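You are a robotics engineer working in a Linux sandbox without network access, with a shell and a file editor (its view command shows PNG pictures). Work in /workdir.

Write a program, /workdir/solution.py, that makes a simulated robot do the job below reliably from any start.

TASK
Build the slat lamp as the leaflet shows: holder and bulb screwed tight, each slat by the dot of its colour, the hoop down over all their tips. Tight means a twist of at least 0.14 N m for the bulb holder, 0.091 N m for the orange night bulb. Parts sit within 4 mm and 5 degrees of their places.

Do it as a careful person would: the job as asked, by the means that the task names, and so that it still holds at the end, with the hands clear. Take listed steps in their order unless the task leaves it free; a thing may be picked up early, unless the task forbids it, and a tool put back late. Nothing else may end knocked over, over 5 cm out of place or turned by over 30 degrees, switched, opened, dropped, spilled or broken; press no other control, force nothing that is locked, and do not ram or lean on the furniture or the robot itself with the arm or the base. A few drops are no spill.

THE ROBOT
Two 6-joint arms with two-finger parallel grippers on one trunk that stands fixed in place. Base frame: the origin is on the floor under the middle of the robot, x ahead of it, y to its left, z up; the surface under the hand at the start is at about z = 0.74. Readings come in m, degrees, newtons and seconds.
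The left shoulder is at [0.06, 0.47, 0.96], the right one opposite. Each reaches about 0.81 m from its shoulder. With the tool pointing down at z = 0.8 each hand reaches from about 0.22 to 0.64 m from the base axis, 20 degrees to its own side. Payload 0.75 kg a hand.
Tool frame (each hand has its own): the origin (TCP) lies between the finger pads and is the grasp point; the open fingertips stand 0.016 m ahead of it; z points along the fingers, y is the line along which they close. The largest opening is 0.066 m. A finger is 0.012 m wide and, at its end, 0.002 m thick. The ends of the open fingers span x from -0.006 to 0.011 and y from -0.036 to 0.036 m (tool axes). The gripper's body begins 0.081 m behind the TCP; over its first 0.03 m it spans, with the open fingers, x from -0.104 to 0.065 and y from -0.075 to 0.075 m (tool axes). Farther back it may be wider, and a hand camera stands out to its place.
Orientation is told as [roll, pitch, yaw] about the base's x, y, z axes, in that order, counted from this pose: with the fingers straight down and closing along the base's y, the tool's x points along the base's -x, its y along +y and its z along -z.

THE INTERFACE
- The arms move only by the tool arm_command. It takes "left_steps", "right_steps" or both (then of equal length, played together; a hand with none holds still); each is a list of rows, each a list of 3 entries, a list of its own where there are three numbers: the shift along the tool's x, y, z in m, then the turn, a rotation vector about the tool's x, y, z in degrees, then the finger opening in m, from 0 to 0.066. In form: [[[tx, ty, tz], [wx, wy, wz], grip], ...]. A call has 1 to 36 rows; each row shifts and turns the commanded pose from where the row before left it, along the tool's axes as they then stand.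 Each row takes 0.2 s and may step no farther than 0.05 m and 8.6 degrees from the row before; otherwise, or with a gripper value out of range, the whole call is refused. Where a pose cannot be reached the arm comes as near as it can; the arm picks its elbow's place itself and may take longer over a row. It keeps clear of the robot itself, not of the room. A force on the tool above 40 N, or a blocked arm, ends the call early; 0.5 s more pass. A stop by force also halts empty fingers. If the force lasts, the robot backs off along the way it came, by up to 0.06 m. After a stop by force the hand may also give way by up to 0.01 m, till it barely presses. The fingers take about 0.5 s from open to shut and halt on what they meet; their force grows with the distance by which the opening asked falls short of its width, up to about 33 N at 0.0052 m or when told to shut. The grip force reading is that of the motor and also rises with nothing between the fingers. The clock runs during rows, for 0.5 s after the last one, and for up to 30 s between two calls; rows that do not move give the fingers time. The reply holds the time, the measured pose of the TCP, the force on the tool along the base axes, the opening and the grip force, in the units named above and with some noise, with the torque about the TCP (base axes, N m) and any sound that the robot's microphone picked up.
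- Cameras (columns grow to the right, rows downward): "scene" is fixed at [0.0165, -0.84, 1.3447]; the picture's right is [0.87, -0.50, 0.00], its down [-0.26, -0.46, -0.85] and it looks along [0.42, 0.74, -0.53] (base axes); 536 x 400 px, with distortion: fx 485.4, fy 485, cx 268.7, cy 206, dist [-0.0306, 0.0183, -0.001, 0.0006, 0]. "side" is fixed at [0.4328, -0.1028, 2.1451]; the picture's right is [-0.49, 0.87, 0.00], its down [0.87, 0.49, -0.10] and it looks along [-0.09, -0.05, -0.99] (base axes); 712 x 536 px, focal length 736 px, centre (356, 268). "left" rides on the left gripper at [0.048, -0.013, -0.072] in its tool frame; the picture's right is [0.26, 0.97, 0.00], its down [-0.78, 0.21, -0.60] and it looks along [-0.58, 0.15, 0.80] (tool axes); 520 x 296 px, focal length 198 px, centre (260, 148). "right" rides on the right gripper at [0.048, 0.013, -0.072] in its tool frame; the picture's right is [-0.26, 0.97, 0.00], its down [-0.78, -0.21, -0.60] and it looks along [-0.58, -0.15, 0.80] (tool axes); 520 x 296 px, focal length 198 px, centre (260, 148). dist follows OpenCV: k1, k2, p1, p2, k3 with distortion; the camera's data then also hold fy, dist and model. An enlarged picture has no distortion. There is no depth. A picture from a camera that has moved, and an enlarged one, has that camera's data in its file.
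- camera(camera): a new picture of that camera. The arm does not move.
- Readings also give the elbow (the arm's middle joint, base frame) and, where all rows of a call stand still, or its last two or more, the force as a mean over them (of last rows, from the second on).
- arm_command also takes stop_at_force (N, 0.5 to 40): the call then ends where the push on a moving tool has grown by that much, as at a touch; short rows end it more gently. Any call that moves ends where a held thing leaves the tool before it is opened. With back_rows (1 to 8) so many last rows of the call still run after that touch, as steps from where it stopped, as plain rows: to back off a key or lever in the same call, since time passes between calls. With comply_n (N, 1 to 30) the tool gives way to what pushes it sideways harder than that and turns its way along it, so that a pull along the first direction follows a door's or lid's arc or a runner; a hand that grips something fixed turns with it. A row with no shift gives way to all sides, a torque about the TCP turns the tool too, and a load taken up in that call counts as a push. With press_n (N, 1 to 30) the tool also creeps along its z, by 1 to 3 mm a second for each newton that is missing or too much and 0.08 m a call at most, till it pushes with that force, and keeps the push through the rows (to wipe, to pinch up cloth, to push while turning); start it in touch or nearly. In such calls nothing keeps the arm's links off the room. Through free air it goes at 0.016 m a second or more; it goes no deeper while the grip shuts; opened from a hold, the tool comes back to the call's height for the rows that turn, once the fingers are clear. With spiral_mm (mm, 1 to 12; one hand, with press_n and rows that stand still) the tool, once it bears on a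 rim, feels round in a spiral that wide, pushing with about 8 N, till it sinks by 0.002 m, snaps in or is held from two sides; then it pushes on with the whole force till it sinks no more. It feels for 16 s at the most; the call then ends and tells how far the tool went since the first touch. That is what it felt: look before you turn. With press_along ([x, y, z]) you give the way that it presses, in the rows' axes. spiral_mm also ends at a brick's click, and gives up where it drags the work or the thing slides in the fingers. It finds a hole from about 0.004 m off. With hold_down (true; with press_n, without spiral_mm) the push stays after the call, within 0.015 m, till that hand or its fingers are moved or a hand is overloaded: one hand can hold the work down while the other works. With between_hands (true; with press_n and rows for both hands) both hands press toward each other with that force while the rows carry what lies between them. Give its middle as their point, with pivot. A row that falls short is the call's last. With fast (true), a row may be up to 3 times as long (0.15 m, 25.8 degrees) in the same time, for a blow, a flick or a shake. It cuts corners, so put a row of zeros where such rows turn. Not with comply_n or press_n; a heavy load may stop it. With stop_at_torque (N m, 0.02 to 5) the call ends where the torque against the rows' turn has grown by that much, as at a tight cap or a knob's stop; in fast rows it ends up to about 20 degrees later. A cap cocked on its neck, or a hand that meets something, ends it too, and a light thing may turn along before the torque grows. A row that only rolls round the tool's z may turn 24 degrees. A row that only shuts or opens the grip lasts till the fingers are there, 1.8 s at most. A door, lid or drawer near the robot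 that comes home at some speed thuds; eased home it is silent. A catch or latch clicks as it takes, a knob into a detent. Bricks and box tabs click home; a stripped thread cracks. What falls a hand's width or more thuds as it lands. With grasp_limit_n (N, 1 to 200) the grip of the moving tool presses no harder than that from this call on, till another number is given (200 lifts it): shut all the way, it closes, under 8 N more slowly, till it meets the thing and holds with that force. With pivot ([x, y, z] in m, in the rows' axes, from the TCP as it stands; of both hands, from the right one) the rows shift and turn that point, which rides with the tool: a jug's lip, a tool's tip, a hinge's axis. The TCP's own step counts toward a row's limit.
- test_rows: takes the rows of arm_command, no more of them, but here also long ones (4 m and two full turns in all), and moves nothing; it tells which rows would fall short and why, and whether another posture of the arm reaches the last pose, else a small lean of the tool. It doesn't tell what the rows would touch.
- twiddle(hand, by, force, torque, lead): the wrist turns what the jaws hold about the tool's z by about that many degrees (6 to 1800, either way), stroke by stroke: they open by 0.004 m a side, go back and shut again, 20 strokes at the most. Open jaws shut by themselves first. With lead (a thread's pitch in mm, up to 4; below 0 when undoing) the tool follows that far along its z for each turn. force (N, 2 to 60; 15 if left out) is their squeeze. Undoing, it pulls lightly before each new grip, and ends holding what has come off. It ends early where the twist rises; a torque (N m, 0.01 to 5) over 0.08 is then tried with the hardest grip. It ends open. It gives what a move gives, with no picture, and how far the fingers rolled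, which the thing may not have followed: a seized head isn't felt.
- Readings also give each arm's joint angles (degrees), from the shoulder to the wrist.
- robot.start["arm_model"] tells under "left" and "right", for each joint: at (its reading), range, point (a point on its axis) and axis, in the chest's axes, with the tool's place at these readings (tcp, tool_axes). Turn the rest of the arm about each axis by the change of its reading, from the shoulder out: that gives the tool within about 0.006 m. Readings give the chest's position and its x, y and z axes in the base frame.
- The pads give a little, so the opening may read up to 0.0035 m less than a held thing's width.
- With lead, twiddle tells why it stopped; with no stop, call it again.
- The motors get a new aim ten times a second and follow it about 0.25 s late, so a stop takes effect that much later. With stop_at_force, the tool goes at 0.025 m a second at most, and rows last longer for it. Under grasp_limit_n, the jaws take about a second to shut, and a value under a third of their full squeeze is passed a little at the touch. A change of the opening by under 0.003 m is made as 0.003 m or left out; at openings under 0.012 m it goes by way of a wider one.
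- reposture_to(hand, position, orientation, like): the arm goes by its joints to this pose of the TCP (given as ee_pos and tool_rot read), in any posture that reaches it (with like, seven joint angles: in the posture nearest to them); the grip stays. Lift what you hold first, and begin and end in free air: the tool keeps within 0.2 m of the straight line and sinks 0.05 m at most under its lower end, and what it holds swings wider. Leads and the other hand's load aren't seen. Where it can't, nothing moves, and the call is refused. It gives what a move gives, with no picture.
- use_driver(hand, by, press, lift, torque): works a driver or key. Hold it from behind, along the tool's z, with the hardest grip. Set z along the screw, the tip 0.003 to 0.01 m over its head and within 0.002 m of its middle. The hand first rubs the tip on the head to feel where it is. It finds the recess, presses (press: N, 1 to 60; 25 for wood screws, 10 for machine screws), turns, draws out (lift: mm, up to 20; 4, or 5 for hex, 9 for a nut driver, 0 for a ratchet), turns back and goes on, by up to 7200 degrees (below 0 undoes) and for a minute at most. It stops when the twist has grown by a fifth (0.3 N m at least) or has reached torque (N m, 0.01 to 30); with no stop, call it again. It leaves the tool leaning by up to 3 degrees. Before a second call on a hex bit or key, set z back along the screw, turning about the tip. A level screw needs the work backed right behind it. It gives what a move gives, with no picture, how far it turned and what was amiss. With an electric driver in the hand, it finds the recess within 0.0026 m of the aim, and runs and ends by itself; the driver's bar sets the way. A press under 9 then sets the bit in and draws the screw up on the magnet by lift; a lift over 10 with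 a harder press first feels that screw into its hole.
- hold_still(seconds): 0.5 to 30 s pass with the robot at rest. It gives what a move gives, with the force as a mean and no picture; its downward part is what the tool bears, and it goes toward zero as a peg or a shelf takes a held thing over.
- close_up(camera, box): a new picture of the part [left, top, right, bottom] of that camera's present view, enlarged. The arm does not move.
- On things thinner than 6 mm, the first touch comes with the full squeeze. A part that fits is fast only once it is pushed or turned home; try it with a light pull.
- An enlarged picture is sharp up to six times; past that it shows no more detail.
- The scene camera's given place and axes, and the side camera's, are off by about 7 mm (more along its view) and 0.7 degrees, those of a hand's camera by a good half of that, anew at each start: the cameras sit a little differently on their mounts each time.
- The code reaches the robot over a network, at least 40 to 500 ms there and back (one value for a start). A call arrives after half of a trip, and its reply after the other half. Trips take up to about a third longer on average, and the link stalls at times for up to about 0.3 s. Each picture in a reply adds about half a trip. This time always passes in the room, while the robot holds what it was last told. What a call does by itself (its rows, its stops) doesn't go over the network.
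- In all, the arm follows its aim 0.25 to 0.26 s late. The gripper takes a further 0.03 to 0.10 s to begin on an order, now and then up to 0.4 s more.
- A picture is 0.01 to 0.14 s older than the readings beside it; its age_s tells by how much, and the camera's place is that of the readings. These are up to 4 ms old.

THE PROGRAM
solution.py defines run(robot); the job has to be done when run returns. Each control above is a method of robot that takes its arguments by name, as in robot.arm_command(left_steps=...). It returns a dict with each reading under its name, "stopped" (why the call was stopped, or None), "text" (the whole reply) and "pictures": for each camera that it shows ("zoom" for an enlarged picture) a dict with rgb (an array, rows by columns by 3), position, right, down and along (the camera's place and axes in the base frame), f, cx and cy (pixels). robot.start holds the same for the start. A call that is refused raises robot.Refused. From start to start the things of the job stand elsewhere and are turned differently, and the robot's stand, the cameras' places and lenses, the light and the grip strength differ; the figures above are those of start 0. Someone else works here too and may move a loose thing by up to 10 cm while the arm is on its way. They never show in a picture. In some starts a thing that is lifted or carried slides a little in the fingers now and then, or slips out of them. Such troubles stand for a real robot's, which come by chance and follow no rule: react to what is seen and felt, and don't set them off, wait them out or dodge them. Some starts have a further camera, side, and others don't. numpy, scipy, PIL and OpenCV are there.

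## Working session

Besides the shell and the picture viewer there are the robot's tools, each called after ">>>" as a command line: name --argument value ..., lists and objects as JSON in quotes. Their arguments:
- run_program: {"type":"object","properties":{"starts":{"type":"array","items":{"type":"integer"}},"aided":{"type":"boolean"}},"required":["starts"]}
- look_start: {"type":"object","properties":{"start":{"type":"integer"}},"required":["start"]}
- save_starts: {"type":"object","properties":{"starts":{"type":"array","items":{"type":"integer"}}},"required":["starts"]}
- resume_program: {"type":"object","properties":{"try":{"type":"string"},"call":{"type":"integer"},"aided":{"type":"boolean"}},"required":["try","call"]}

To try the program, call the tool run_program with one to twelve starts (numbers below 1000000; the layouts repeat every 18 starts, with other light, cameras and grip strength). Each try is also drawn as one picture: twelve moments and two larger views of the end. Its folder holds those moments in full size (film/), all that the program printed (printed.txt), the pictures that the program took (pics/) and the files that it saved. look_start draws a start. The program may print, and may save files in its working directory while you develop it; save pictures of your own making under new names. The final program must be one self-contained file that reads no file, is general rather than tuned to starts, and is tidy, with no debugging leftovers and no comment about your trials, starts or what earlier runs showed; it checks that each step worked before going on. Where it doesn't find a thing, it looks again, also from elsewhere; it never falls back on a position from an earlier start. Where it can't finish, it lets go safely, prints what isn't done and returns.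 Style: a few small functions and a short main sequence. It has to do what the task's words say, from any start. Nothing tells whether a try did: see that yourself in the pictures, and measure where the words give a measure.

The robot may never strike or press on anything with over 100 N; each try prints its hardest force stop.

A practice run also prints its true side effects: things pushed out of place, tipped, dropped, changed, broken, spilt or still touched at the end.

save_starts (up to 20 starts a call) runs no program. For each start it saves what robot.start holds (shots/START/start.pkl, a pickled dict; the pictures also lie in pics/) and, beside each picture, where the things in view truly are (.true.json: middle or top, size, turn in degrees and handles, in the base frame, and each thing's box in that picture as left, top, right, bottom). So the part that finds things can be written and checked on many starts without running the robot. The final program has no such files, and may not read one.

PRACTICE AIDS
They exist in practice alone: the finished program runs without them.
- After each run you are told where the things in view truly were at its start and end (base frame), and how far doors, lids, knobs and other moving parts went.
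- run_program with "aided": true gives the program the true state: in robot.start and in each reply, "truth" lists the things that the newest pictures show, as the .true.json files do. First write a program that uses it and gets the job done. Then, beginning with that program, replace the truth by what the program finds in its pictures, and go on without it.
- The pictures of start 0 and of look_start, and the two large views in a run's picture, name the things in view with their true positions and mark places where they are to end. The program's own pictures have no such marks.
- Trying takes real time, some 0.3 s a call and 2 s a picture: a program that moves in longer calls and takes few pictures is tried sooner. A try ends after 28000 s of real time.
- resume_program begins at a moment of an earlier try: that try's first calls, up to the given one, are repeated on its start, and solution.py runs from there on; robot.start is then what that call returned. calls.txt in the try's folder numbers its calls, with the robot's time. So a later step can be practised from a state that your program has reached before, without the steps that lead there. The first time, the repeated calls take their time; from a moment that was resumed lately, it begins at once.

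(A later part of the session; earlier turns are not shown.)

View /workdir/runs/025_start20/film.png

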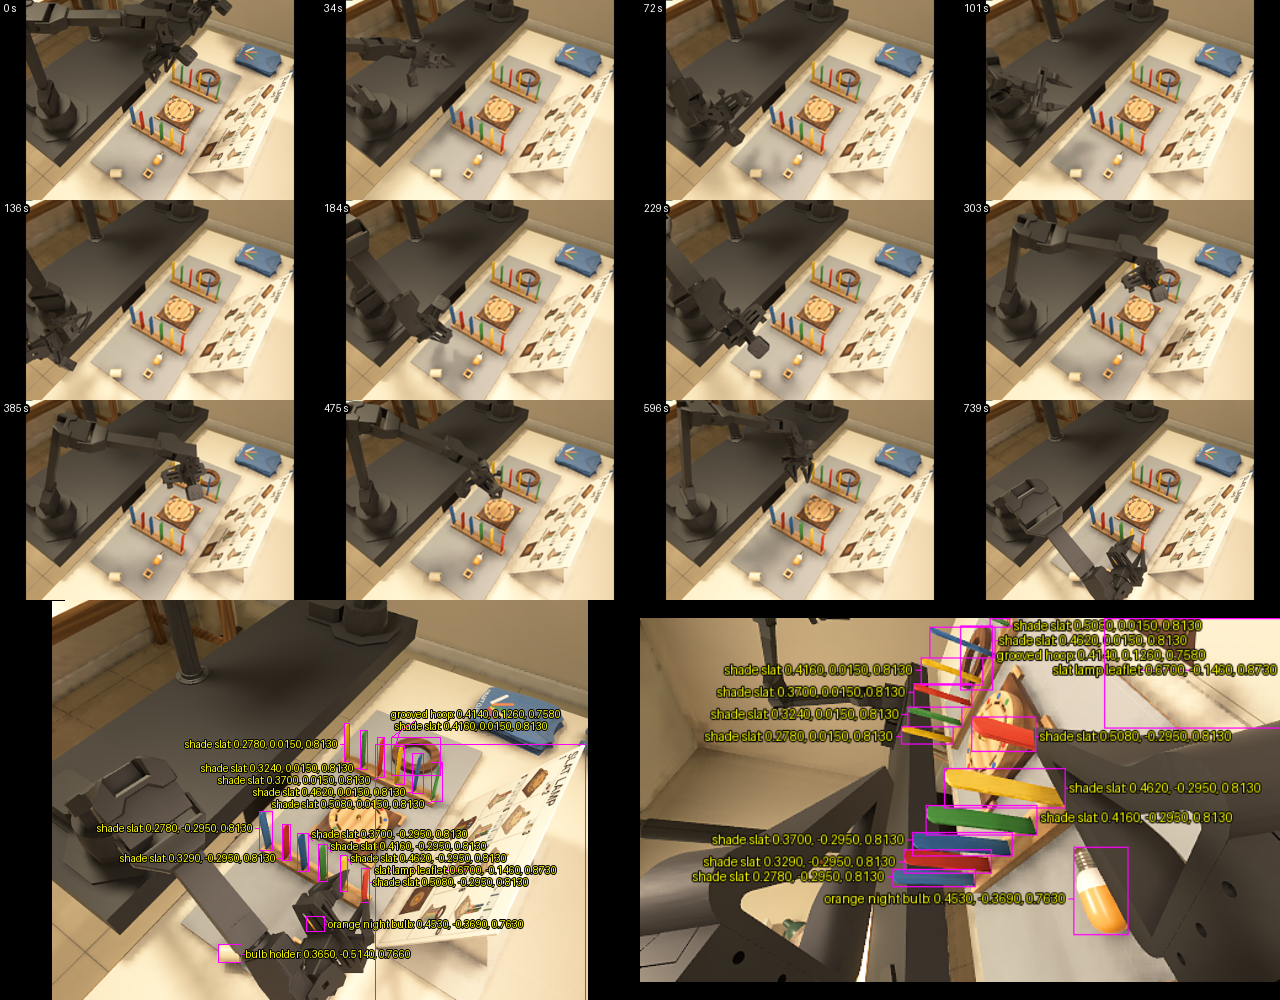

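```bash
cd /workdir && wc -l src/*.py dev/*.py && cat src/10_head.py src/20_arm.py
```

```text
   170 src/10_head.py
   166 src/20_arm.py
   123 src/25_room.py
    77 src/30_lamp.py
   110 src/40_sight.py
   104 src/50_moves.py
   116 src/60_look.py
    90 src/65_find.py
    93 src/70_handle.py
    74 src/80_build.py
    31 dev/base0.py
    46 dev/base1.py
    34 dev/cal1.py
    29 dev/cal2.py
    97 dev/common.py
    29 dev/feas.py
    20 dev/feas2.py
    23 dev/feas3.py
    30 dev/kin.py
    51 dev/kin2.py
    33 dev/kin3.py
    32 dev/kin4.py
  1173 dev/lib.py
    12 dev/plot.py
    75 dev/pnp0.py
    49 dev/rec.py
    16 dev/t.py
    49 dev/t_survey.py
    47 dev/trace.py
    74 dev/vw.py
  3073 total
"""Builds the slat lamp: holder, bulb, twelve slats and the hoop, in the leaflet's order.

The arms' readings are some degrees off, so each arm first calibrates itself on the dots of the
lamp's base. After that every part is measured in the hand cameras before it is taken, while it is
held and once it is placed. Lengths are in metres, angles in radians, places in the base frame.
"""
import itertools
from collections import namedtuple
from functools import cached_property

import cv2
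import numpy as np
from scipy.ndimage import gaussian_filter
from scipy.optimize import least_squares, linear_sum_assignment
from scipy.sparse.csgraph import dijkstra
from scipy.spatial.transform import Rotation
from scipy.special import softmax

MM, DEG = 0.001, np.pi / 180
X, Y, Z = np.eye(3)

# The kit.
TABLE_Z, MAT_Z, RACK_Z, DISC_Z = 0.740, 0.751, 0.766, 0.781
DOT_RING, DOT_RADIUS, SLOT_RING = 57 * MM, 4.3 * MM, 48 * MM
SLOT_ANGLES, SLOT_DEPTH = np.arange(12) * 30 * DEG, 16 * MM
SLOT_ORDER = (0, 1, 11, 2, 3, 4, 8, 9, 10, 5, 6, 7)  # as in the leaflet: far, left, right, near
SLAT, FOOT = np.array([18, 3, 125]) * MM, np.array([[-9, 0, 0], [9, 0, 0]]) * MM
HUES = {"red": (1, -0.1), "yellow": (-0.05, 0.85), "green": (-0.7, 0.4), "blue": (-0.35, -0.75)}  # as hue() gives them

# The arms.
UPPER_ARM, FOREARM, HAND, REACH = 0.30594, 0.3, 0.1997, 0.602
JOINT_LOW = np.array([-170, -178, 0, -170, 12, -171]) * DEG
JOINT_HIGH = np.array([170, -12, 160, 170, 122, 171]) * DEG
FRICTION = np.array([0.15, 1.05, 0.25, 0.1, 0.05, 0.05]) * DEG
WIDE, LIFT = 66 * MM, 28 * MM
CLEAR = 0.55  # how clearly an outline has to show


class Trouble(Exception):
    """A step that did not work."""


# ---------------------------------------------------------------- geometry

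def unit(v):
    return v / np.linalg.norm(v, axis=-1, keepdims=True)


def turn(rotvec):
    return Rotation.from_rotvec(rotvec).as_matrix()


def rotvec(matrix):
    return Rotation.from_matrix(matrix).as_rotvec()


def about(axis, angle):
    """Rotation matrices about the x, y or z axis (0, 1, 2), for one angle or an array of them."""
    i, j = (axis + 1) % 3, (axis + 2) % 3
    m = np.zeros(np.shape(angle) + (3, 3))
    m[..., axis, axis] = 1
    m[..., i, i] = m[..., j, j] = np.cos(angle)
    m[..., j, i] = np.sin(angle)
    m[..., i, j] = -m[..., j, i]
    return m


def heading(angle):
    return np.stack([np.cos(angle), np.sin(angle), np.zeros_like(angle)], -1)


def pose(position=(0, 0, 0), axes=np.eye(3)):
    position = np.asarray(position, float)
    m = np.zeros(np.broadcast_shapes(position.shape[:-1], axes.shape[:-2]) + (4, 4))
    m[..., :3, :3], m[..., :3, 3], m[..., 3, 3] = axes, position, 1
    return m


def place(frame, points):
    """Points given in a frame, in the frame's parent."""
    return points @ frame[:3, :3].T + frame[:3, 3]


def shifted(frame, shift):
    return pose(shift) @ frame


def nudged(frame, change):
    """The frame after a shift and a turn (six numbers) along and about its own axes."""
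    return frame @ pose(change[:3], turn(change[3:6]))


def pointing(direction):
    """Axes with z along a direction that is not plumb, and x as far up as it can be."""
    z = unit(direction)
    y = unit(np.cross(z, Z))
    return np.stack([np.cross(y, z), y, z], -1)


def downward(yaw, lean=0.0, roll=0.0):
    """Axes of a tool that points down, turned by yaw, then tipped about its own y and x."""
    return about(2, yaw) @ np.diag([-1.0, 1, -1]) @ about(1, lean) @ about(0, roll)


inverse = np.linalg.inv
WRIST_TO_TOOL = np.array([[0, 0, 1.0], [0, 1, 0], [-1, 0, 0]])


def links(shoulder, q):
    """Elbow, wrist and tool frame at the joint angles q."""
    upper = about(2, q[..., 0]) @ about(1, q[..., 1])
    fore = upper @ about(1, q[..., 2])
    axes = fore @ about(0, q[..., 3]) @ about(1, q[..., 4]) @ about(0, q[..., 5]) @ WRIST_TO_TOOL
    elbow = shoulder + UPPER_ARM * upper[..., 0]
    wrist = elbow + FOREARM * fore[..., 0]
    return elbow, wrist, pose(wrist + HAND * axes[..., 2], axes)


def joint_angles(shoulder, tool):
    """Joint angles, elbow up, for a tool frame; the arm is straight where it is out of reach."""
    w = tool[..., :3, 3] - HAND * tool[..., :3, 2] - shoulder
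    span = np.linalg.norm(w, axis=-1)
    bend = np.arccos(np.clip((span ** 2 - UPPER_ARM ** 2 - FOREARM ** 2) / (2 * UPPER_ARM * FOREARM), -1, 1))
    waist = np.arctan2(w[..., 1], w[..., 0])
    lift = -np.arcsin(w[..., 2] / span) - np.arctan2(FOREARM * np.sin(bend), UPPER_ARM + FOREARM * np.cos(bend))
    m = np.swapaxes(about(2, waist) @ about(1, lift + bend), -1, -2) @ tool[..., :3, :3] @ WRIST_TO_TOOL.T
    return np.stack([waist, lift, bend, np.arctan2(m[..., 1, 0], -m[..., 2, 0]),
                     np.arccos(np.clip(m[..., 0, 0], -1, 1)), np.arctan2(m[..., 0, 1], m[..., 0, 2])], -1)


def camera_frame(picture):
    axes = np.array([picture["right"], picture["down"], picture["along"]]).T
    return pose(picture["position"], turn(rotvec(axes)))


class View:
    """A picture together with the true frame of its camera."""

    def __init__(self, picture, frame, joints=None):
        self.rgb = np.asarray(picture["rgb"])
        self.smooth = cv2.GaussianBlur(self.rgb, (0, 0), 0.8)
        self.hiding = np.zeros((0, 4))  # balls that may hide things in it
        self.focal, self.centre = picture["f"], np.array([picture["cx"], picture["cy"]])
        self.frame, self.joints = frame, joints

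    def pixels(self, points, frame=None):
        frame = self.frame if frame is None else frame
        local = (points - frame[:3, 3]) @ frame[:3, :3]
        return local[..., :2] / np.maximum(local[..., 2:], 1e-3) * self.focal + self.centre

    def shows(self, pixels, margin=1):
        return np.all((pixels > margin) & (pixels < np.array(self.rgb.shape[1::-1]) - margin), -1)

    def colours(self, pixels, image=None):
        """Colours at a two-dimensional array of pixels."""
        image = self.rgb if image is None else image
        u = np.clip(pixels - 0.5, -9, 9999).astype(np.float32)
        return cv2.remap(image, u, None, cv2.INTER_LINEAR, borderMode=cv2.BORDER_REPLICATE).astype(np.float32)

    def from_above(self, middle, half, step):
        """The level square round a point as seen from straight above: columns along x, rows along y."""
        return self.colours(self.pixels(level_grid(middle, half, step)))


def level_grid(middle, half, step):
    count = int(round(half / step))
    line = np.arange(-count, count + 1) * step
    return middle + line[None, :, None] * X + line[:, None, None] * Y


# ---------------------------------------------------------------- the arms

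class Arm:
    """One arm with its hand camera. Its poses are true ones: the readings corrected by calibration."""

    # How large the errors may be: joint offsets, shift of the arm's stand, shift and turn of the camera.
    ERROR_SIZE = np.r_[np.array([1, 0.5, 0.5, 2.5, 2.5, 4]) * DEG, [8 * MM] * 3, [4 * MM] * 3, [0.4 * DEG] * 3]

    def __init__(self, robot, side):
        self.robot, self.side, self.reply = robot, side, robot.start
        self.read_shoulder = np.add(robot.start["chest position"], robot.start["arm_model"][side]["point"][1])
        self.command = self.read_pose()
        self.read_mount = inverse(self.command) @ camera_frame(robot.start["pictures"][side])
        self.size = np.array(robot.start["pictures"][side]["rgb"].shape[1::-1])
        self.lens = View(robot.start["pictures"][side], None)
        self.errors, self.sightings = np.zeros(15), []
        self.goal, self.drive, self.moves_since_stop = self.joints(), np.zeros(6), np.inf
        self.opening, self.load, self.hold, self.parked = WIDE, None, None, False

    def read(self, name):
        return np.array(self.reply[f"{self.side}_{name}"], float)

    def read_pose(self):
        axes = Rotation.from_euler("xyz", self.read("tool_rot"), degrees=True).as_matrix()
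        return pose(self.read("ee_pos"), axes @ downward(0.0))

    def joints(self):
        return joint_angles(self.read_shoulder, self.read_pose())

    @property
    def shoulder(self):
        return self.read_shoulder + self.errors[6:9]

    @property
    def mount(self):
        return nudged(self.read_mount, self.errors[9:])

    def tool(self, q=None):
        return links(self.shoulder, (self.joints() if q is None else q) + self.errors[:6])[2]

    def solve(self, tool):
        return joint_angles(self.shoulder, tool) - self.errors[:6]

    def reaches(self, tool, reach=REACH):
        q = self.solve(tool)
        span = np.linalg.norm(tool[..., :3, 3] - HAND * tool[..., :3, 2] - self.shoulder, axis=-1)
        return (span < reach) & np.all((q > JOINT_LOW) & (q < JOINT_HIGH), -1)

    def balls(self):
        """Balls that fill the hand and what it holds, in the tool's frame."""
        if self.load is None:
            return hand_balls(self.opening)
        return np.r_[hand_balls(self.read("width")), place_balls(self.hold, self.load.balls)]

    def body(self):
        """Boxes round upper arm, forearm, hand and fingers."""
        elbow, wrist, tool = links(self.shoulder, self.joints() + self.errors[:6])
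        return [beam(self.shoulder, elbow, 0.09), beam(elbow, wrist, 0.08),
                Thing("hand", tool @ pose([-0.022, 0, -0.24]), (0.19, 0.165, 0.176)),
                Thing("fingers", tool @ pose([0, 0, -0.064]), (0.06, self.opening + 0.054, 0.08))]

    def send(self, commands, **options):
        """Plays commanded tool frames, one a row."""
        for first in range(0, len(commands), 36):
            rows = []
            for command in commands[first:first + 36]:
                step = inverse(self.command) @ command
                rows.append([step[:3, 3].tolist(), (rotvec(step[:3, :3]) / DEG).tolist(), float(self.opening)])
                self.command = command
            self.reply = self.robot.arm_command(**{f"{self.side}_steps": rows}, **options)
            if self.load is not None:
                self.load.frame = self.tool() @ self.hold
            if self.reply["stopped"]:
                self.command, self.goal, self.moves_since_stop = self.read_pose(), self.joints(), 0
                raise Trouble(f"the {self.side} arm {self.reply['stopped']}")

    def follow(self, path, rest=1):
        """Runs through joint angles, one set a row, leading each joint by what its friction holds back."""
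        commands, self.parked = [], False
        for q in list(path) + [path[-1]] * rest:
            change = q - self.goal
            self.drive = np.where(abs(change) > 0.02 * DEG, np.sign(change), self.drive)
            commands.append(links(self.read_shoulder, q + FRICTION * self.drive)[2])
            self.goal = q
        self.send(commands)

    def catch_up(self):
        """A stop leaves the commanded pose in doubt; the ends of the next free moves tell where it is."""
        self.moves_since_stop += 1
        self.goal = self.goal + (self.joints() - self.goal) / self.moves_since_stop
        self.command = links(self.read_shoulder, self.goal + FRICTION * self.drive)[2]

    def swing(self, *corners):
        """Moves through sets of joint angles, easing in and out of each."""
        path, start = [], self.goal
        for end in corners:
            tools = self.tool(np.linspace(start, end, 9))
            steps = inverse(tools[:-1]) @ tools[1:]
            rows = 8 * max(np.linalg.norm(steps[:, :3, 3], axis=1).max() / 0.022,
                           np.linalg.norm(rotvec(steps[:, :3, :3]), axis=1).max() / (4.8 * DEG))
            ease = (1 - np.cos(np.linspace(0, np.pi, int(rows) + 4)[1:])) / 2
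            path += list(start + ease[:, None] * (end - start))
            start = end
        self.follow(path)
        self.catch_up()

    def slide(self, target, step=5 * MM):
        """Moves the tool in a straight line."""
        start = self.tool(self.goal)
        shift, spin = target[:3, 3] - start[:3, 3], rotvec(target[:3, :3] @ start[:3, :3].T)
        rows = int(max(np.linalg.norm(shift) / step, np.linalg.norm(spin) / (3 * DEG))) + 1
        part = np.linspace(0, 1, rows + 1)[1:, None]
        self.follow(self.solve(pose(start[:3, 3] + part * shift, turn(part * spin) @ start[:3, :3])))

    def rise(self, height=LIFT):
        self.slide(shifted(self.tool(self.goal), height * Z))
        self.catch_up()

    def steer(self, target, height, hold=np.eye(4)):
        """Brings the tool, or a frame that it holds, down to a height over target. Tells what it is off then."""
        def miss():
            return (self.tool() @ hold - target)[:3, 3] - height * Z

        shift = -miss() * [0.8, 0.8, 1]
        self.slide(shifted(self.tool(self.goal), np.r_[shift[:2], min(shift[2], -0.3 * MM)]))
        return miss()

    def grip(self, opening, **options):
        self.opening = opening
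        self.send([self.command] * 3, **options)
        return self.read("width")

    def look(self, points=None):
        """A new picture, enlarged round the given points if there are any."""
        if points is None:
            reply = self.robot.camera(camera=self.side)
        else:
            pixels = np.clip(self.lens.pixels(points, self.tool() @ self.mount), 0, self.size)
            low, high = pixels.min(0), pixels.max(0)
            size = self.size * np.clip(((high - low) / self.size).max(), 1 / 6, 1)
            corner = np.clip((low + high - size) / 2, 0, self.size - size)
            reply = self.robot.close_up(camera=self.side, box=np.r_[corner, corner + size].round().astype(int).tolist())
        picture, = reply["pictures"].values()
        q = joint_angles(self.read_shoulder, camera_frame(picture) @ inverse(self.read_mount))
        return View(picture, self.tool(q) @ self.mount, q)

    def calibrate(self, lamp, loose):
        """Fits the arm's errors to all that it has seen of the lamp's dots; if loose, the lamp's frame too."""
        def misfit(scaled):
            self.errors = scaled[:15] * self.ERROR_SIZE
            dots = dots_of(nudged(lamp, scaled[15:] * freedom))
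            cameras = self.tool(np.array([view.joints for view, _, _ in self.sightings])) @ self.mount
            off = [(view.pixels(dots[numbers], camera) - pixels).ravel() / view.focal * 1000
                   for camera, (view, numbers, pixels) in zip(cameras, self.sightings)]
            return np.concatenate(off + [scaled])

        freedom = np.array([0.1, 0.1, 0, 0, 0, 10 * DEG]) * loose
        best = np.r_[self.errors / self.ERROR_SIZE, np.zeros(6)]
        for loss in ("linear", "soft_l1"):
            best = least_squares(misfit, best, loss=loss).x
        misfit(best)
        for view, _, _ in self.sightings:
            view.frame = self.tool(view.joints) @ self.mount
        return nudged(lamp, best[15:] * freedom)
```

```bash
cd /workdir && cat src/25_room.py src/30_lamp.py src/40_sight.py
```

```text
# ---------------------------------------------------------------- keeping clear of things

class Thing:
    """Something that takes up room: a box of this size that stands on the origin of its frame."""

    def __init__(self, name, frame, size, colour=None):
        self.name, self.frame, self.size, self.colour = name, frame, np.array(size, float), colour
        self.on_lamp = False

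    def distances(self, points):
        outside = abs((points - self.middle) @ self.frame[:3, :3]) - self.size / 2
        return np.linalg.norm(np.maximum(outside, 0), axis=-1) + np.minimum(outside.max(-1), 0)

    @property
    def middle(self):
        return place(self.frame, Z * self.size / 2)

    @property
    def corners(self):
        return place(self.frame, np.array(list(itertools.product((-0.5, 0.5), (-0.5, 0.5), (0, 1)))) * self.size)

    @cached_property
    def balls(self):
        """Balls that fill it, as rows of x, y, z and radius in its own frame."""
        radius = max(self.size.min() / 2, 3 * MM)
        room = np.maximum(self.size / 2 - radius, 0)
        centres = itertools.product(*(np.linspace(-r, r, int(np.ceil(r / radius)) + 1) for r in room))
        return np.array([(x, y, z + self.size[2] / 2, radius) for x, y, z in centres])


def place_balls(frame, balls):
    return np.c_[place(frame, balls[:, :3]), balls[:, 3]]


def beam(start, end, width):
    return Thing("arm", pose(start, pointing(end - start)), (width, width, np.linalg.norm(end - start)))


def hand_balls(opening):
    """Balls that fill a gripper, as rows of x, y, z and radius in the tool's frame."""
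    balls = [(0, y, -88, 24) for y in range(-60, 61, 20)] + [(x, 0, -118, 29) for x in (-88, -62, -36)]
    balls += [(53, y, -84, 17) for y in (-24, -8, 8, 24)] + [(36, 0, -108, 24), (0, 0, -125, 36)]
    balls += [(0, 0, z, 45) for z in (-165, -200)]
    for z, side in itertools.product((15, 11, 6, 0, -7, -15, -25, -37, -50, -64), (-1, 1)):
        half_width, outer, radius = (np.interp(z, (-55, -15, 16), sizes) for sizes in ((28, 16, 6), (27, 14, 2), (10, 6, 1)))
        balls += [(2 + x * (half_width - radius), side * (opening / MM / 2 + outer - radius), z, radius) for x in (-1, 0, 1)]
    return np.array(balls) * MM


def gaps(arm, q, things, balls):
    """How far the arm, with these balls at its tool, is from the nearest thing at each set of joint angles."""
    elbow, wrist, tool = links(arm.shoulder, q + arm.errors[:6])
    forearm = wrist[:, None] + np.linspace(0.15, 1, 6)[:, None] * (elbow - wrist)[:, None]
    centres = np.concatenate([balls[:, :3] @ np.swapaxes(tool[:, :3, :3], 1, 2) + tool[:, None, :3, 3], forearm], 1)
    radii = np.broadcast_to(np.r_[balls[:, 3], [0.04] * 6], centres.shape[:2])
    result = np.full(radii.shape, 0.05)
    for thing in things:
        extent = abs(thing.frame[:3, :3]) @ thing.size / 2
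        near = (abs(centres - thing.middle) - extent).max(-1) < radii + 0.05
        result[near] = np.minimum(result[near], thing.distances(centres[near]) - radii[near])
    return result.min(1, initial=0.05)


def waypoints(arm, start, end, count):
    """Joint angles at random round the way between two sets of them, most of them higher up."""
    random = np.random.default_rng(count)
    ends = arm.tool(np.array([start, end]))[random.integers(2, size=count)]
    shifts = random.normal(0, 0.03, (count, 3)) + random.uniform(0, 0.16, (count, 1)) * Z
    lifted = shifted(ends, shifts)
    between = start + random.uniform(-0.2, 1.2, (count, 1)).clip(0, 1) * (end - start)
    between += random.normal(0, np.array([5, 6, 14, 8, 12, 10]) * DEG, (count, 6))
    between[:, 1] -= random.uniform(0, 25 * DEG, count)
    between = between.clip(JOINT_LOW + DEG, JOINT_HIGH - DEG)
    return np.r_[arm.solve(lifted[arm.reaches(lifted)]), between[arm.reaches(arm.tool(between))]]


def find_route(arm, end, things, balls):
    """Corners of a way to the joint angles end that keeps clear of the things."""
    ends = np.array([arm.goal, end])
    end_gaps, end_places = gaps(arm, ends, things, balls), arm.tool(ends)[:, :3, 3]

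    def clear(q, margin):
        away = np.linalg.norm(arm.tool(q)[:, None, :3, 3] - end_places, axis=2)
        return gaps(arm, q, things, balls) > np.minimum(margin, (end_gaps - 1.5 * MM + 0.2 * away).min(1))

    for margin, count in ((22 * MM, 60), (16 * MM, 120), (11 * MM, 250)):
        nodes = waypoints(arm, *ends, count)
        nodes = np.r_[ends, nodes[clear(nodes, margin)]]
        lengths = np.linalg.norm((nodes[:, None] - nodes) * [0.55, 0.55, 0.4, 0.25, 0.3, 0.15], axis=2)
        costs, proven = lengths + 0.08, set()
        for _ in range(4 * count):
            total, before = dijkstra(costs, indices=0, return_predecessors=True)
            if np.isinf(total[1]):
                break
            chain = [1]
            while chain[0]:
                chain.insert(0, before[chain[0]])
            for a, b in set(zip(chain, chain[1:])) - proven:
                if not clear(np.linspace(nodes[a], nodes[b], int(lengths[a, b] / (8 * MM)) + 3), margin).all():
                    costs[a, b] = costs[b, a] = 0
                    break
                proven.add((a, b))
            else:
                return nodes[chain[1:]]
    raise Trouble(f"there is no free way for the {arm.side} arm")


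def fixtures(board):
    """What stands still round the lamp's base: table, mat, the robot's plate, racks, stand and leaflet."""
    def block(name, x, y, z, size, tip=0.0):
        return Thing(name, board @ pose([x, y, z - DISC_Z], about(1, tip)), size)

    return [Thing("table", pose([0.6, 0, TABLE_Z - 0.2]), (2, 3, 0.2)),
            Thing("robot's plate", pose([-0.1, 0, TABLE_Z]), (0.61, 1.3, 0.095)),
            block("mat", -0.015, 0, TABLE_Z, (0.32, 0.76, MAT_Z - TABLE_Z)),
            block("plate", 0, 0, MAT_Z, (0.15, 0.15, 0.02)),
            block("disc", 0, 0, MAT_Z, (0.125, 0.125, DISC_Z - MAT_Z)),
            block("rack", -0.012, 0.155, MAT_Z, (0.28, 0.032, RACK_Z - MAT_Z)),
            block("rack", -0.012, -0.155, MAT_Z, (0.28, 0.032, RACK_Z - MAT_Z)),
            block("stand", 0.0495, -0.3, MAT_Z, (0.028, 0.028, RACK_Z - MAT_Z)),
            block("leaflet", 0.208, 0, TABLE_Z - 0.023, (0.1, 0.45, 0.31), 27 * DEG)]


# ---------------------------------------------------------------- seeing the lamp's base

def dots_of(lamp):
    return place(lamp, DOT_RING * heading(SLOT_ANGLES))


def find_slot_ring(view, middle, half):
    """Where the ring of dark slots shows near a point: its score and the pixels of the dots round it."""
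    top = view.from_above(middle, half + 0.06, MM).max(2)
    dark = cv2.morphologyEx(top, cv2.MORPH_BLACKHAT, np.ones((9, 9), np.uint8))
    grid = level_grid(np.zeros(3), 0.06, MM)
    best = (-1, None)
    for scale, yaw in itertools.product(np.linspace(0.85, 1.15, 7), np.arange(-12, 13, 4) * DEG):
        outward = heading(SLOT_ANGLES + yaw)
        slots = (abs(grid @ outward.T - scale * SLOT_RING) < 2 * MM) & (abs(grid @ np.cross(Z, outward).T) < 9 * MM)
        pattern = cv2.GaussianBlur(slots.any(2).astype(np.float32), (0, 0), 1.5)
        _, score, _, at = cv2.minMaxLoc(cv2.matchTemplate(dark, pattern, cv2.TM_CCOEFF_NORMED))
        if score > best[0]:
            centre = middle + np.array([at[0] * MM - half, at[1] * MM - half, 0])
            best = (score, view.pixels(centre + scale * DOT_RING * outward))
    return best


def find_dot(view, point, search):
    """The pixel of the round dot near a point of the disc, or None."""
    step = 0.25 * MM
    patch = view.from_above(point, search + 6 * MM, step)
    radius = np.linalg.norm(level_grid(np.zeros(3), 6 * MM, step), axis=2)
    window = (radius < DOT_RADIUS + 1.4 * MM).astype(np.float32)
    disc = np.clip((DOT_RADIUS - radius) / (0.6 * MM) + 0.5, 0, 1)
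    disc = ((disc - np.average(disc, weights=window)) * window).astype(np.float32)
    explained, variation = 0, 60 * window.sum()
    for channel in cv2.split(patch):
        explained += cv2.matchTemplate(channel, disc, cv2.TM_CCORR) ** 2 / (disc ** 2).sum()
        variation += (cv2.matchTemplate(channel ** 2, window, cv2.TM_CCORR)
                      - cv2.matchTemplate(channel, window, cv2.TM_CCORR) ** 2 / window.sum())
    match = explained / variation
    _, score, _, (i, j) = cv2.minMaxLoc(match)
    if score < 0.6 or not 0 < min(i, j) <= max(i, j) < len(match) - 1:
        return None
    peak = [k + (a - c) / (2 * (a - 2 * b + c)) for k, (a, b, c) in ((i, match[j, i - 1:i + 2]), (j, match[j - 1:j + 2, i]))]
    found = point + np.r_[np.array(peak) - (len(match) - 1) / 2, 0] * step
    return view.pixels(found) if view.shows(view.pixels(found + DOT_RADIUS * heading(SLOT_ANGLES))).all() else None


def find_dots(view, lamp, search):
    """The dots that show: their numbers and their pixels."""
    found = {k: find_dot(view, dot, search) for k, dot in enumerate(dots_of(lamp))}
    numbers = [k for k in found if found[k] is not None]
    return numbers, np.array([found[k] for k in numbers]).reshape(-1, 2)


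def fit_lamp(view, lamp, numbers, pixels, free=np.array([50, 50, 30, 150, 150, 200]) * MM):
    """The lamp's frame that puts its dots at these pixels; free tells how far it may move each way."""
    def misfit(scaled):
        off = view.pixels(dots_of(nudged(lamp, scaled * free))[numbers]) - pixels
        return np.r_[off.ravel() / view.focal * 1000, scaled]

    rough = least_squares(misfit, np.zeros(6)).x
    return nudged(lamp, least_squares(misfit, rough, loss="soft_l1").x * free)


def sight_lamp(view, lamp, half):
    """Dots of the empty base in a picture whose camera may be far off: their numbers and pixels, or None."""
    score, pixels = find_slot_ring(view, lamp[:3, 3], half)
    if score < 0.3:
        return None
    numbers, camera = list(range(12)), view.frame
    for search in (6 * MM, 4 * MM, 2 * MM):
        view.frame = lamp @ inverse(fit_lamp(view, lamp, numbers, pixels)) @ view.frame
        numbers, pixels = find_dots(view, lamp, search)
        if len(numbers) < 6:
            break
    view.frame = camera
    return (numbers, pixels) if len(numbers) >= 6 else None


# ---------------------------------------------------------------- seeing the parts

def lathe(*profile):
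    """Points of a round body, from pairs of height and radius in mm."""
    ring = heading(np.arange(36) * 10 * DEG)
    return np.concatenate([height * Z + radius * ring for height, radius in profile]) * MM


def slat_shape():
    rim = [(-1, 0, 0), (1, 0, 0)] + [(np.cos(a), 116, np.sin(a)) for a in np.linspace(0, np.pi, 11)]
    return np.array([(x * r, y, z + up * r) for x, z, up in rim for r, y in ((9, 0.7), (9, -0.7), (8.3, 1.5), (8.3, -1.5))]) * MM


# The convex pieces of each part, in its own frame.
SHAPES = {"slat": [slat_shape()],
          "holder": [lathe((0, 14.2), (3, 14.7), (36, 14.7), (38, 14.2))],
          "bulb": [lathe((18, 7), (21, 9.5), (29, 12.7), (49, 12.8), (55.5, 11), (59, 7), (60, 3)), lathe((0, 3), (4, 6), (18, 6.5))],
          "hoop": [lathe((0, 59.5), (15, 59.5))]}


def in_sight(camera, points, balls):
    """Whether each point is seen from the camera's place without a ball in between."""
    way, to_balls = camera - points, balls[:, :3] - points[..., None, :]
    along = (to_balls * unit(way)[..., None, :]).sum(-1)
    between = (along > 0) & (along < np.linalg.norm(way, axis=-1, keepdims=True) - 35 * MM)
    return ~(between & ((to_balls ** 2).sum(-1) - along ** 2 < (balls[:, 3] + MM) ** 2)).any(-1)


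def outline(view, name, frame):
    """Points on the part's outline in a picture, their outward normals there, and the part's mask."""
    points, normals, mask = [], [], np.zeros(view.rgb.shape[:2], np.uint8)
    for shape in SHAPES[name]:
        corners = place(frame, shape)
        corners = corners[cv2.convexHull(view.pixels(corners).astype(np.float32), returnPoints=False)[:, 0]]
        pixels = view.pixels(corners)
        sides = np.roll(pixels, -1, 0) - pixels
        ends = np.r_[0, np.cumsum(np.linalg.norm(sides, axis=1))]
        at = np.interp(np.arange(1, ends[-1], np.clip(ends[-1] / 150, 2, 5)), ends, np.arange(len(ends)))[:2000]
        side = at.astype(int)
        points.append(corners[side] + (at - side)[:, None] * (np.roll(corners, -1, 0) - corners)[side])
        normals.append(unit(sides[side] @ [[0, -1], [1, 0]]))
        cv2.fillConvexPoly(mask, (np.clip(pixels - 0.5, -3e4, 3e4) * 16).astype(np.int32), 1, shift=4)
    points, normals = np.concatenate(points), np.concatenate(normals)
    pixels = view.pixels(points)
    keep = view.shows(pixels, 4) & (view.colours((pixels + 2 * normals)[None], mask)[0] == 0)
    keep[keep] = in_sight(view.frame[:3, 3], points[keep], view.hiding)
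    return points[keep], normals[keep], mask


def edge_strength(colours):
    """From 0 to 1, how sharply the colour changes at each place along rows of colours."""
    light = np.log(colours + 20)
    light = light - 0.6 * light.mean(-1, keepdims=True)
    change = np.linalg.norm(cv2.Sobel(light, cv2.CV_32F, 1, 0, ksize=1), axis=-1)
    return change / (change + 0.04)


def edge_offsets(view, points, normals, mask, reach):
    """How far outward from each point of an outline the picture puts the edge, how surely, and the contrast."""
    step = max(0.7, reach / 14)
    offsets = np.arange(-16, 17) * step
    lines = view.pixels(points)[:, None] + offsets[:, None] * normals[:, None]
    colours, inside = view.colours(lines, view.smooth), view.colours(lines, mask) > 0
    bins = tuple(np.moveaxis(colours // 8, -1, 0).astype(int))
    shares = []
    for part in (inside, ~inside & (offsets > 0)):
        counts = np.zeros((32, 32, 32))
        np.add.at(counts, bins, part / (part.sum() + 1))
        shares.append(gaussian_filter(counts, 1)[bins] + 2e-5)
    belongs = np.clip(np.log(shares[0] / shares[1]), -2, 2)
    edges = edge_strength(colours)
    evidence = 0.5 * (np.cumsum(belongs, 1) - belongs / 2) + 4 * edges - 2 * (offsets / reach) ** 2
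    weights = softmax(evidence, axis=1)
    mean = weights @ offsets
    return mean, np.sqrt(weights @ offsets ** 2 - mean ** 2 + step ** 2 / 2), edges[:, 15:18].max(1)


def outline_misfit(view, name, frame, pivot, freedom, reach):
    """For each point of the outline: how the freedoms move it, its share, and what edge_offsets finds."""
    points, normals, mask = outline(view, name, frame)
    if len(points) < 10:
        return np.zeros((0, 10))
    scale = view.focal / np.linalg.norm(points - view.frame[:3, 3], axis=1).mean()
    tries = [view.pixels(place(nudged(pivot, 0.01 * step) @ inverse(pivot), points)) for step in np.diag(freedom)]
    slopes = ((np.array(tries) - view.pixels(points)) * normals).sum(-1).T / 0.01
    shares = 1 / np.exp(30 * (normals @ normals.T - 1)).sum(1)  # short sides count as much as long ones
    return np.column_stack([slopes, shares, *edge_offsets(view, points, normals, mask, max(reach * scale, 4))])


def fit_part(views, name, frame, pivot, freedom, starts=1):
    """Fits a part's outline to the pictures, moving it along and about the axes of pivot by about freedom.

    Returns its frame and, from 0 to 1, how clearly the outline shows there.
    """
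    best = (frame, 0)
    for change in np.random.default_rng(0).normal(0, 1, (starts, 6)) * (np.arange(starts)[:, None] > 0):
        for reach in np.array([6, 6, 4, 3, 2, 1.5, 1, 0.6]) * MM:
            moved = nudged(pivot, change * freedom)
            table = np.concatenate([outline_misfit(view, name, moved @ inverse(pivot) @ frame, moved, freedom, reach) for view in views])
            slopes, (shares, offsets, spreads, contrasts), step = table[:, :6], table[:, 6:].T, np.zeros(6)
            for loose in (6, 3, 2):
                weights = 3 * shares / (spreads ** 2 + ((offsets - slopes @ step) / loose) ** 2)
                step = np.linalg.solve(slopes.T * weights @ slopes + np.eye(6), slopes.T * weights @ offsets - change)
            change = change + step
        clearness = contrasts.sum() / (len(contrasts) + 2) - 0.002 * change @ change
        if clearness > best[1]:
            best = (nudged(pivot, change * freedom) @ inverse(pivot) @ frame, clearness)
    return best
```

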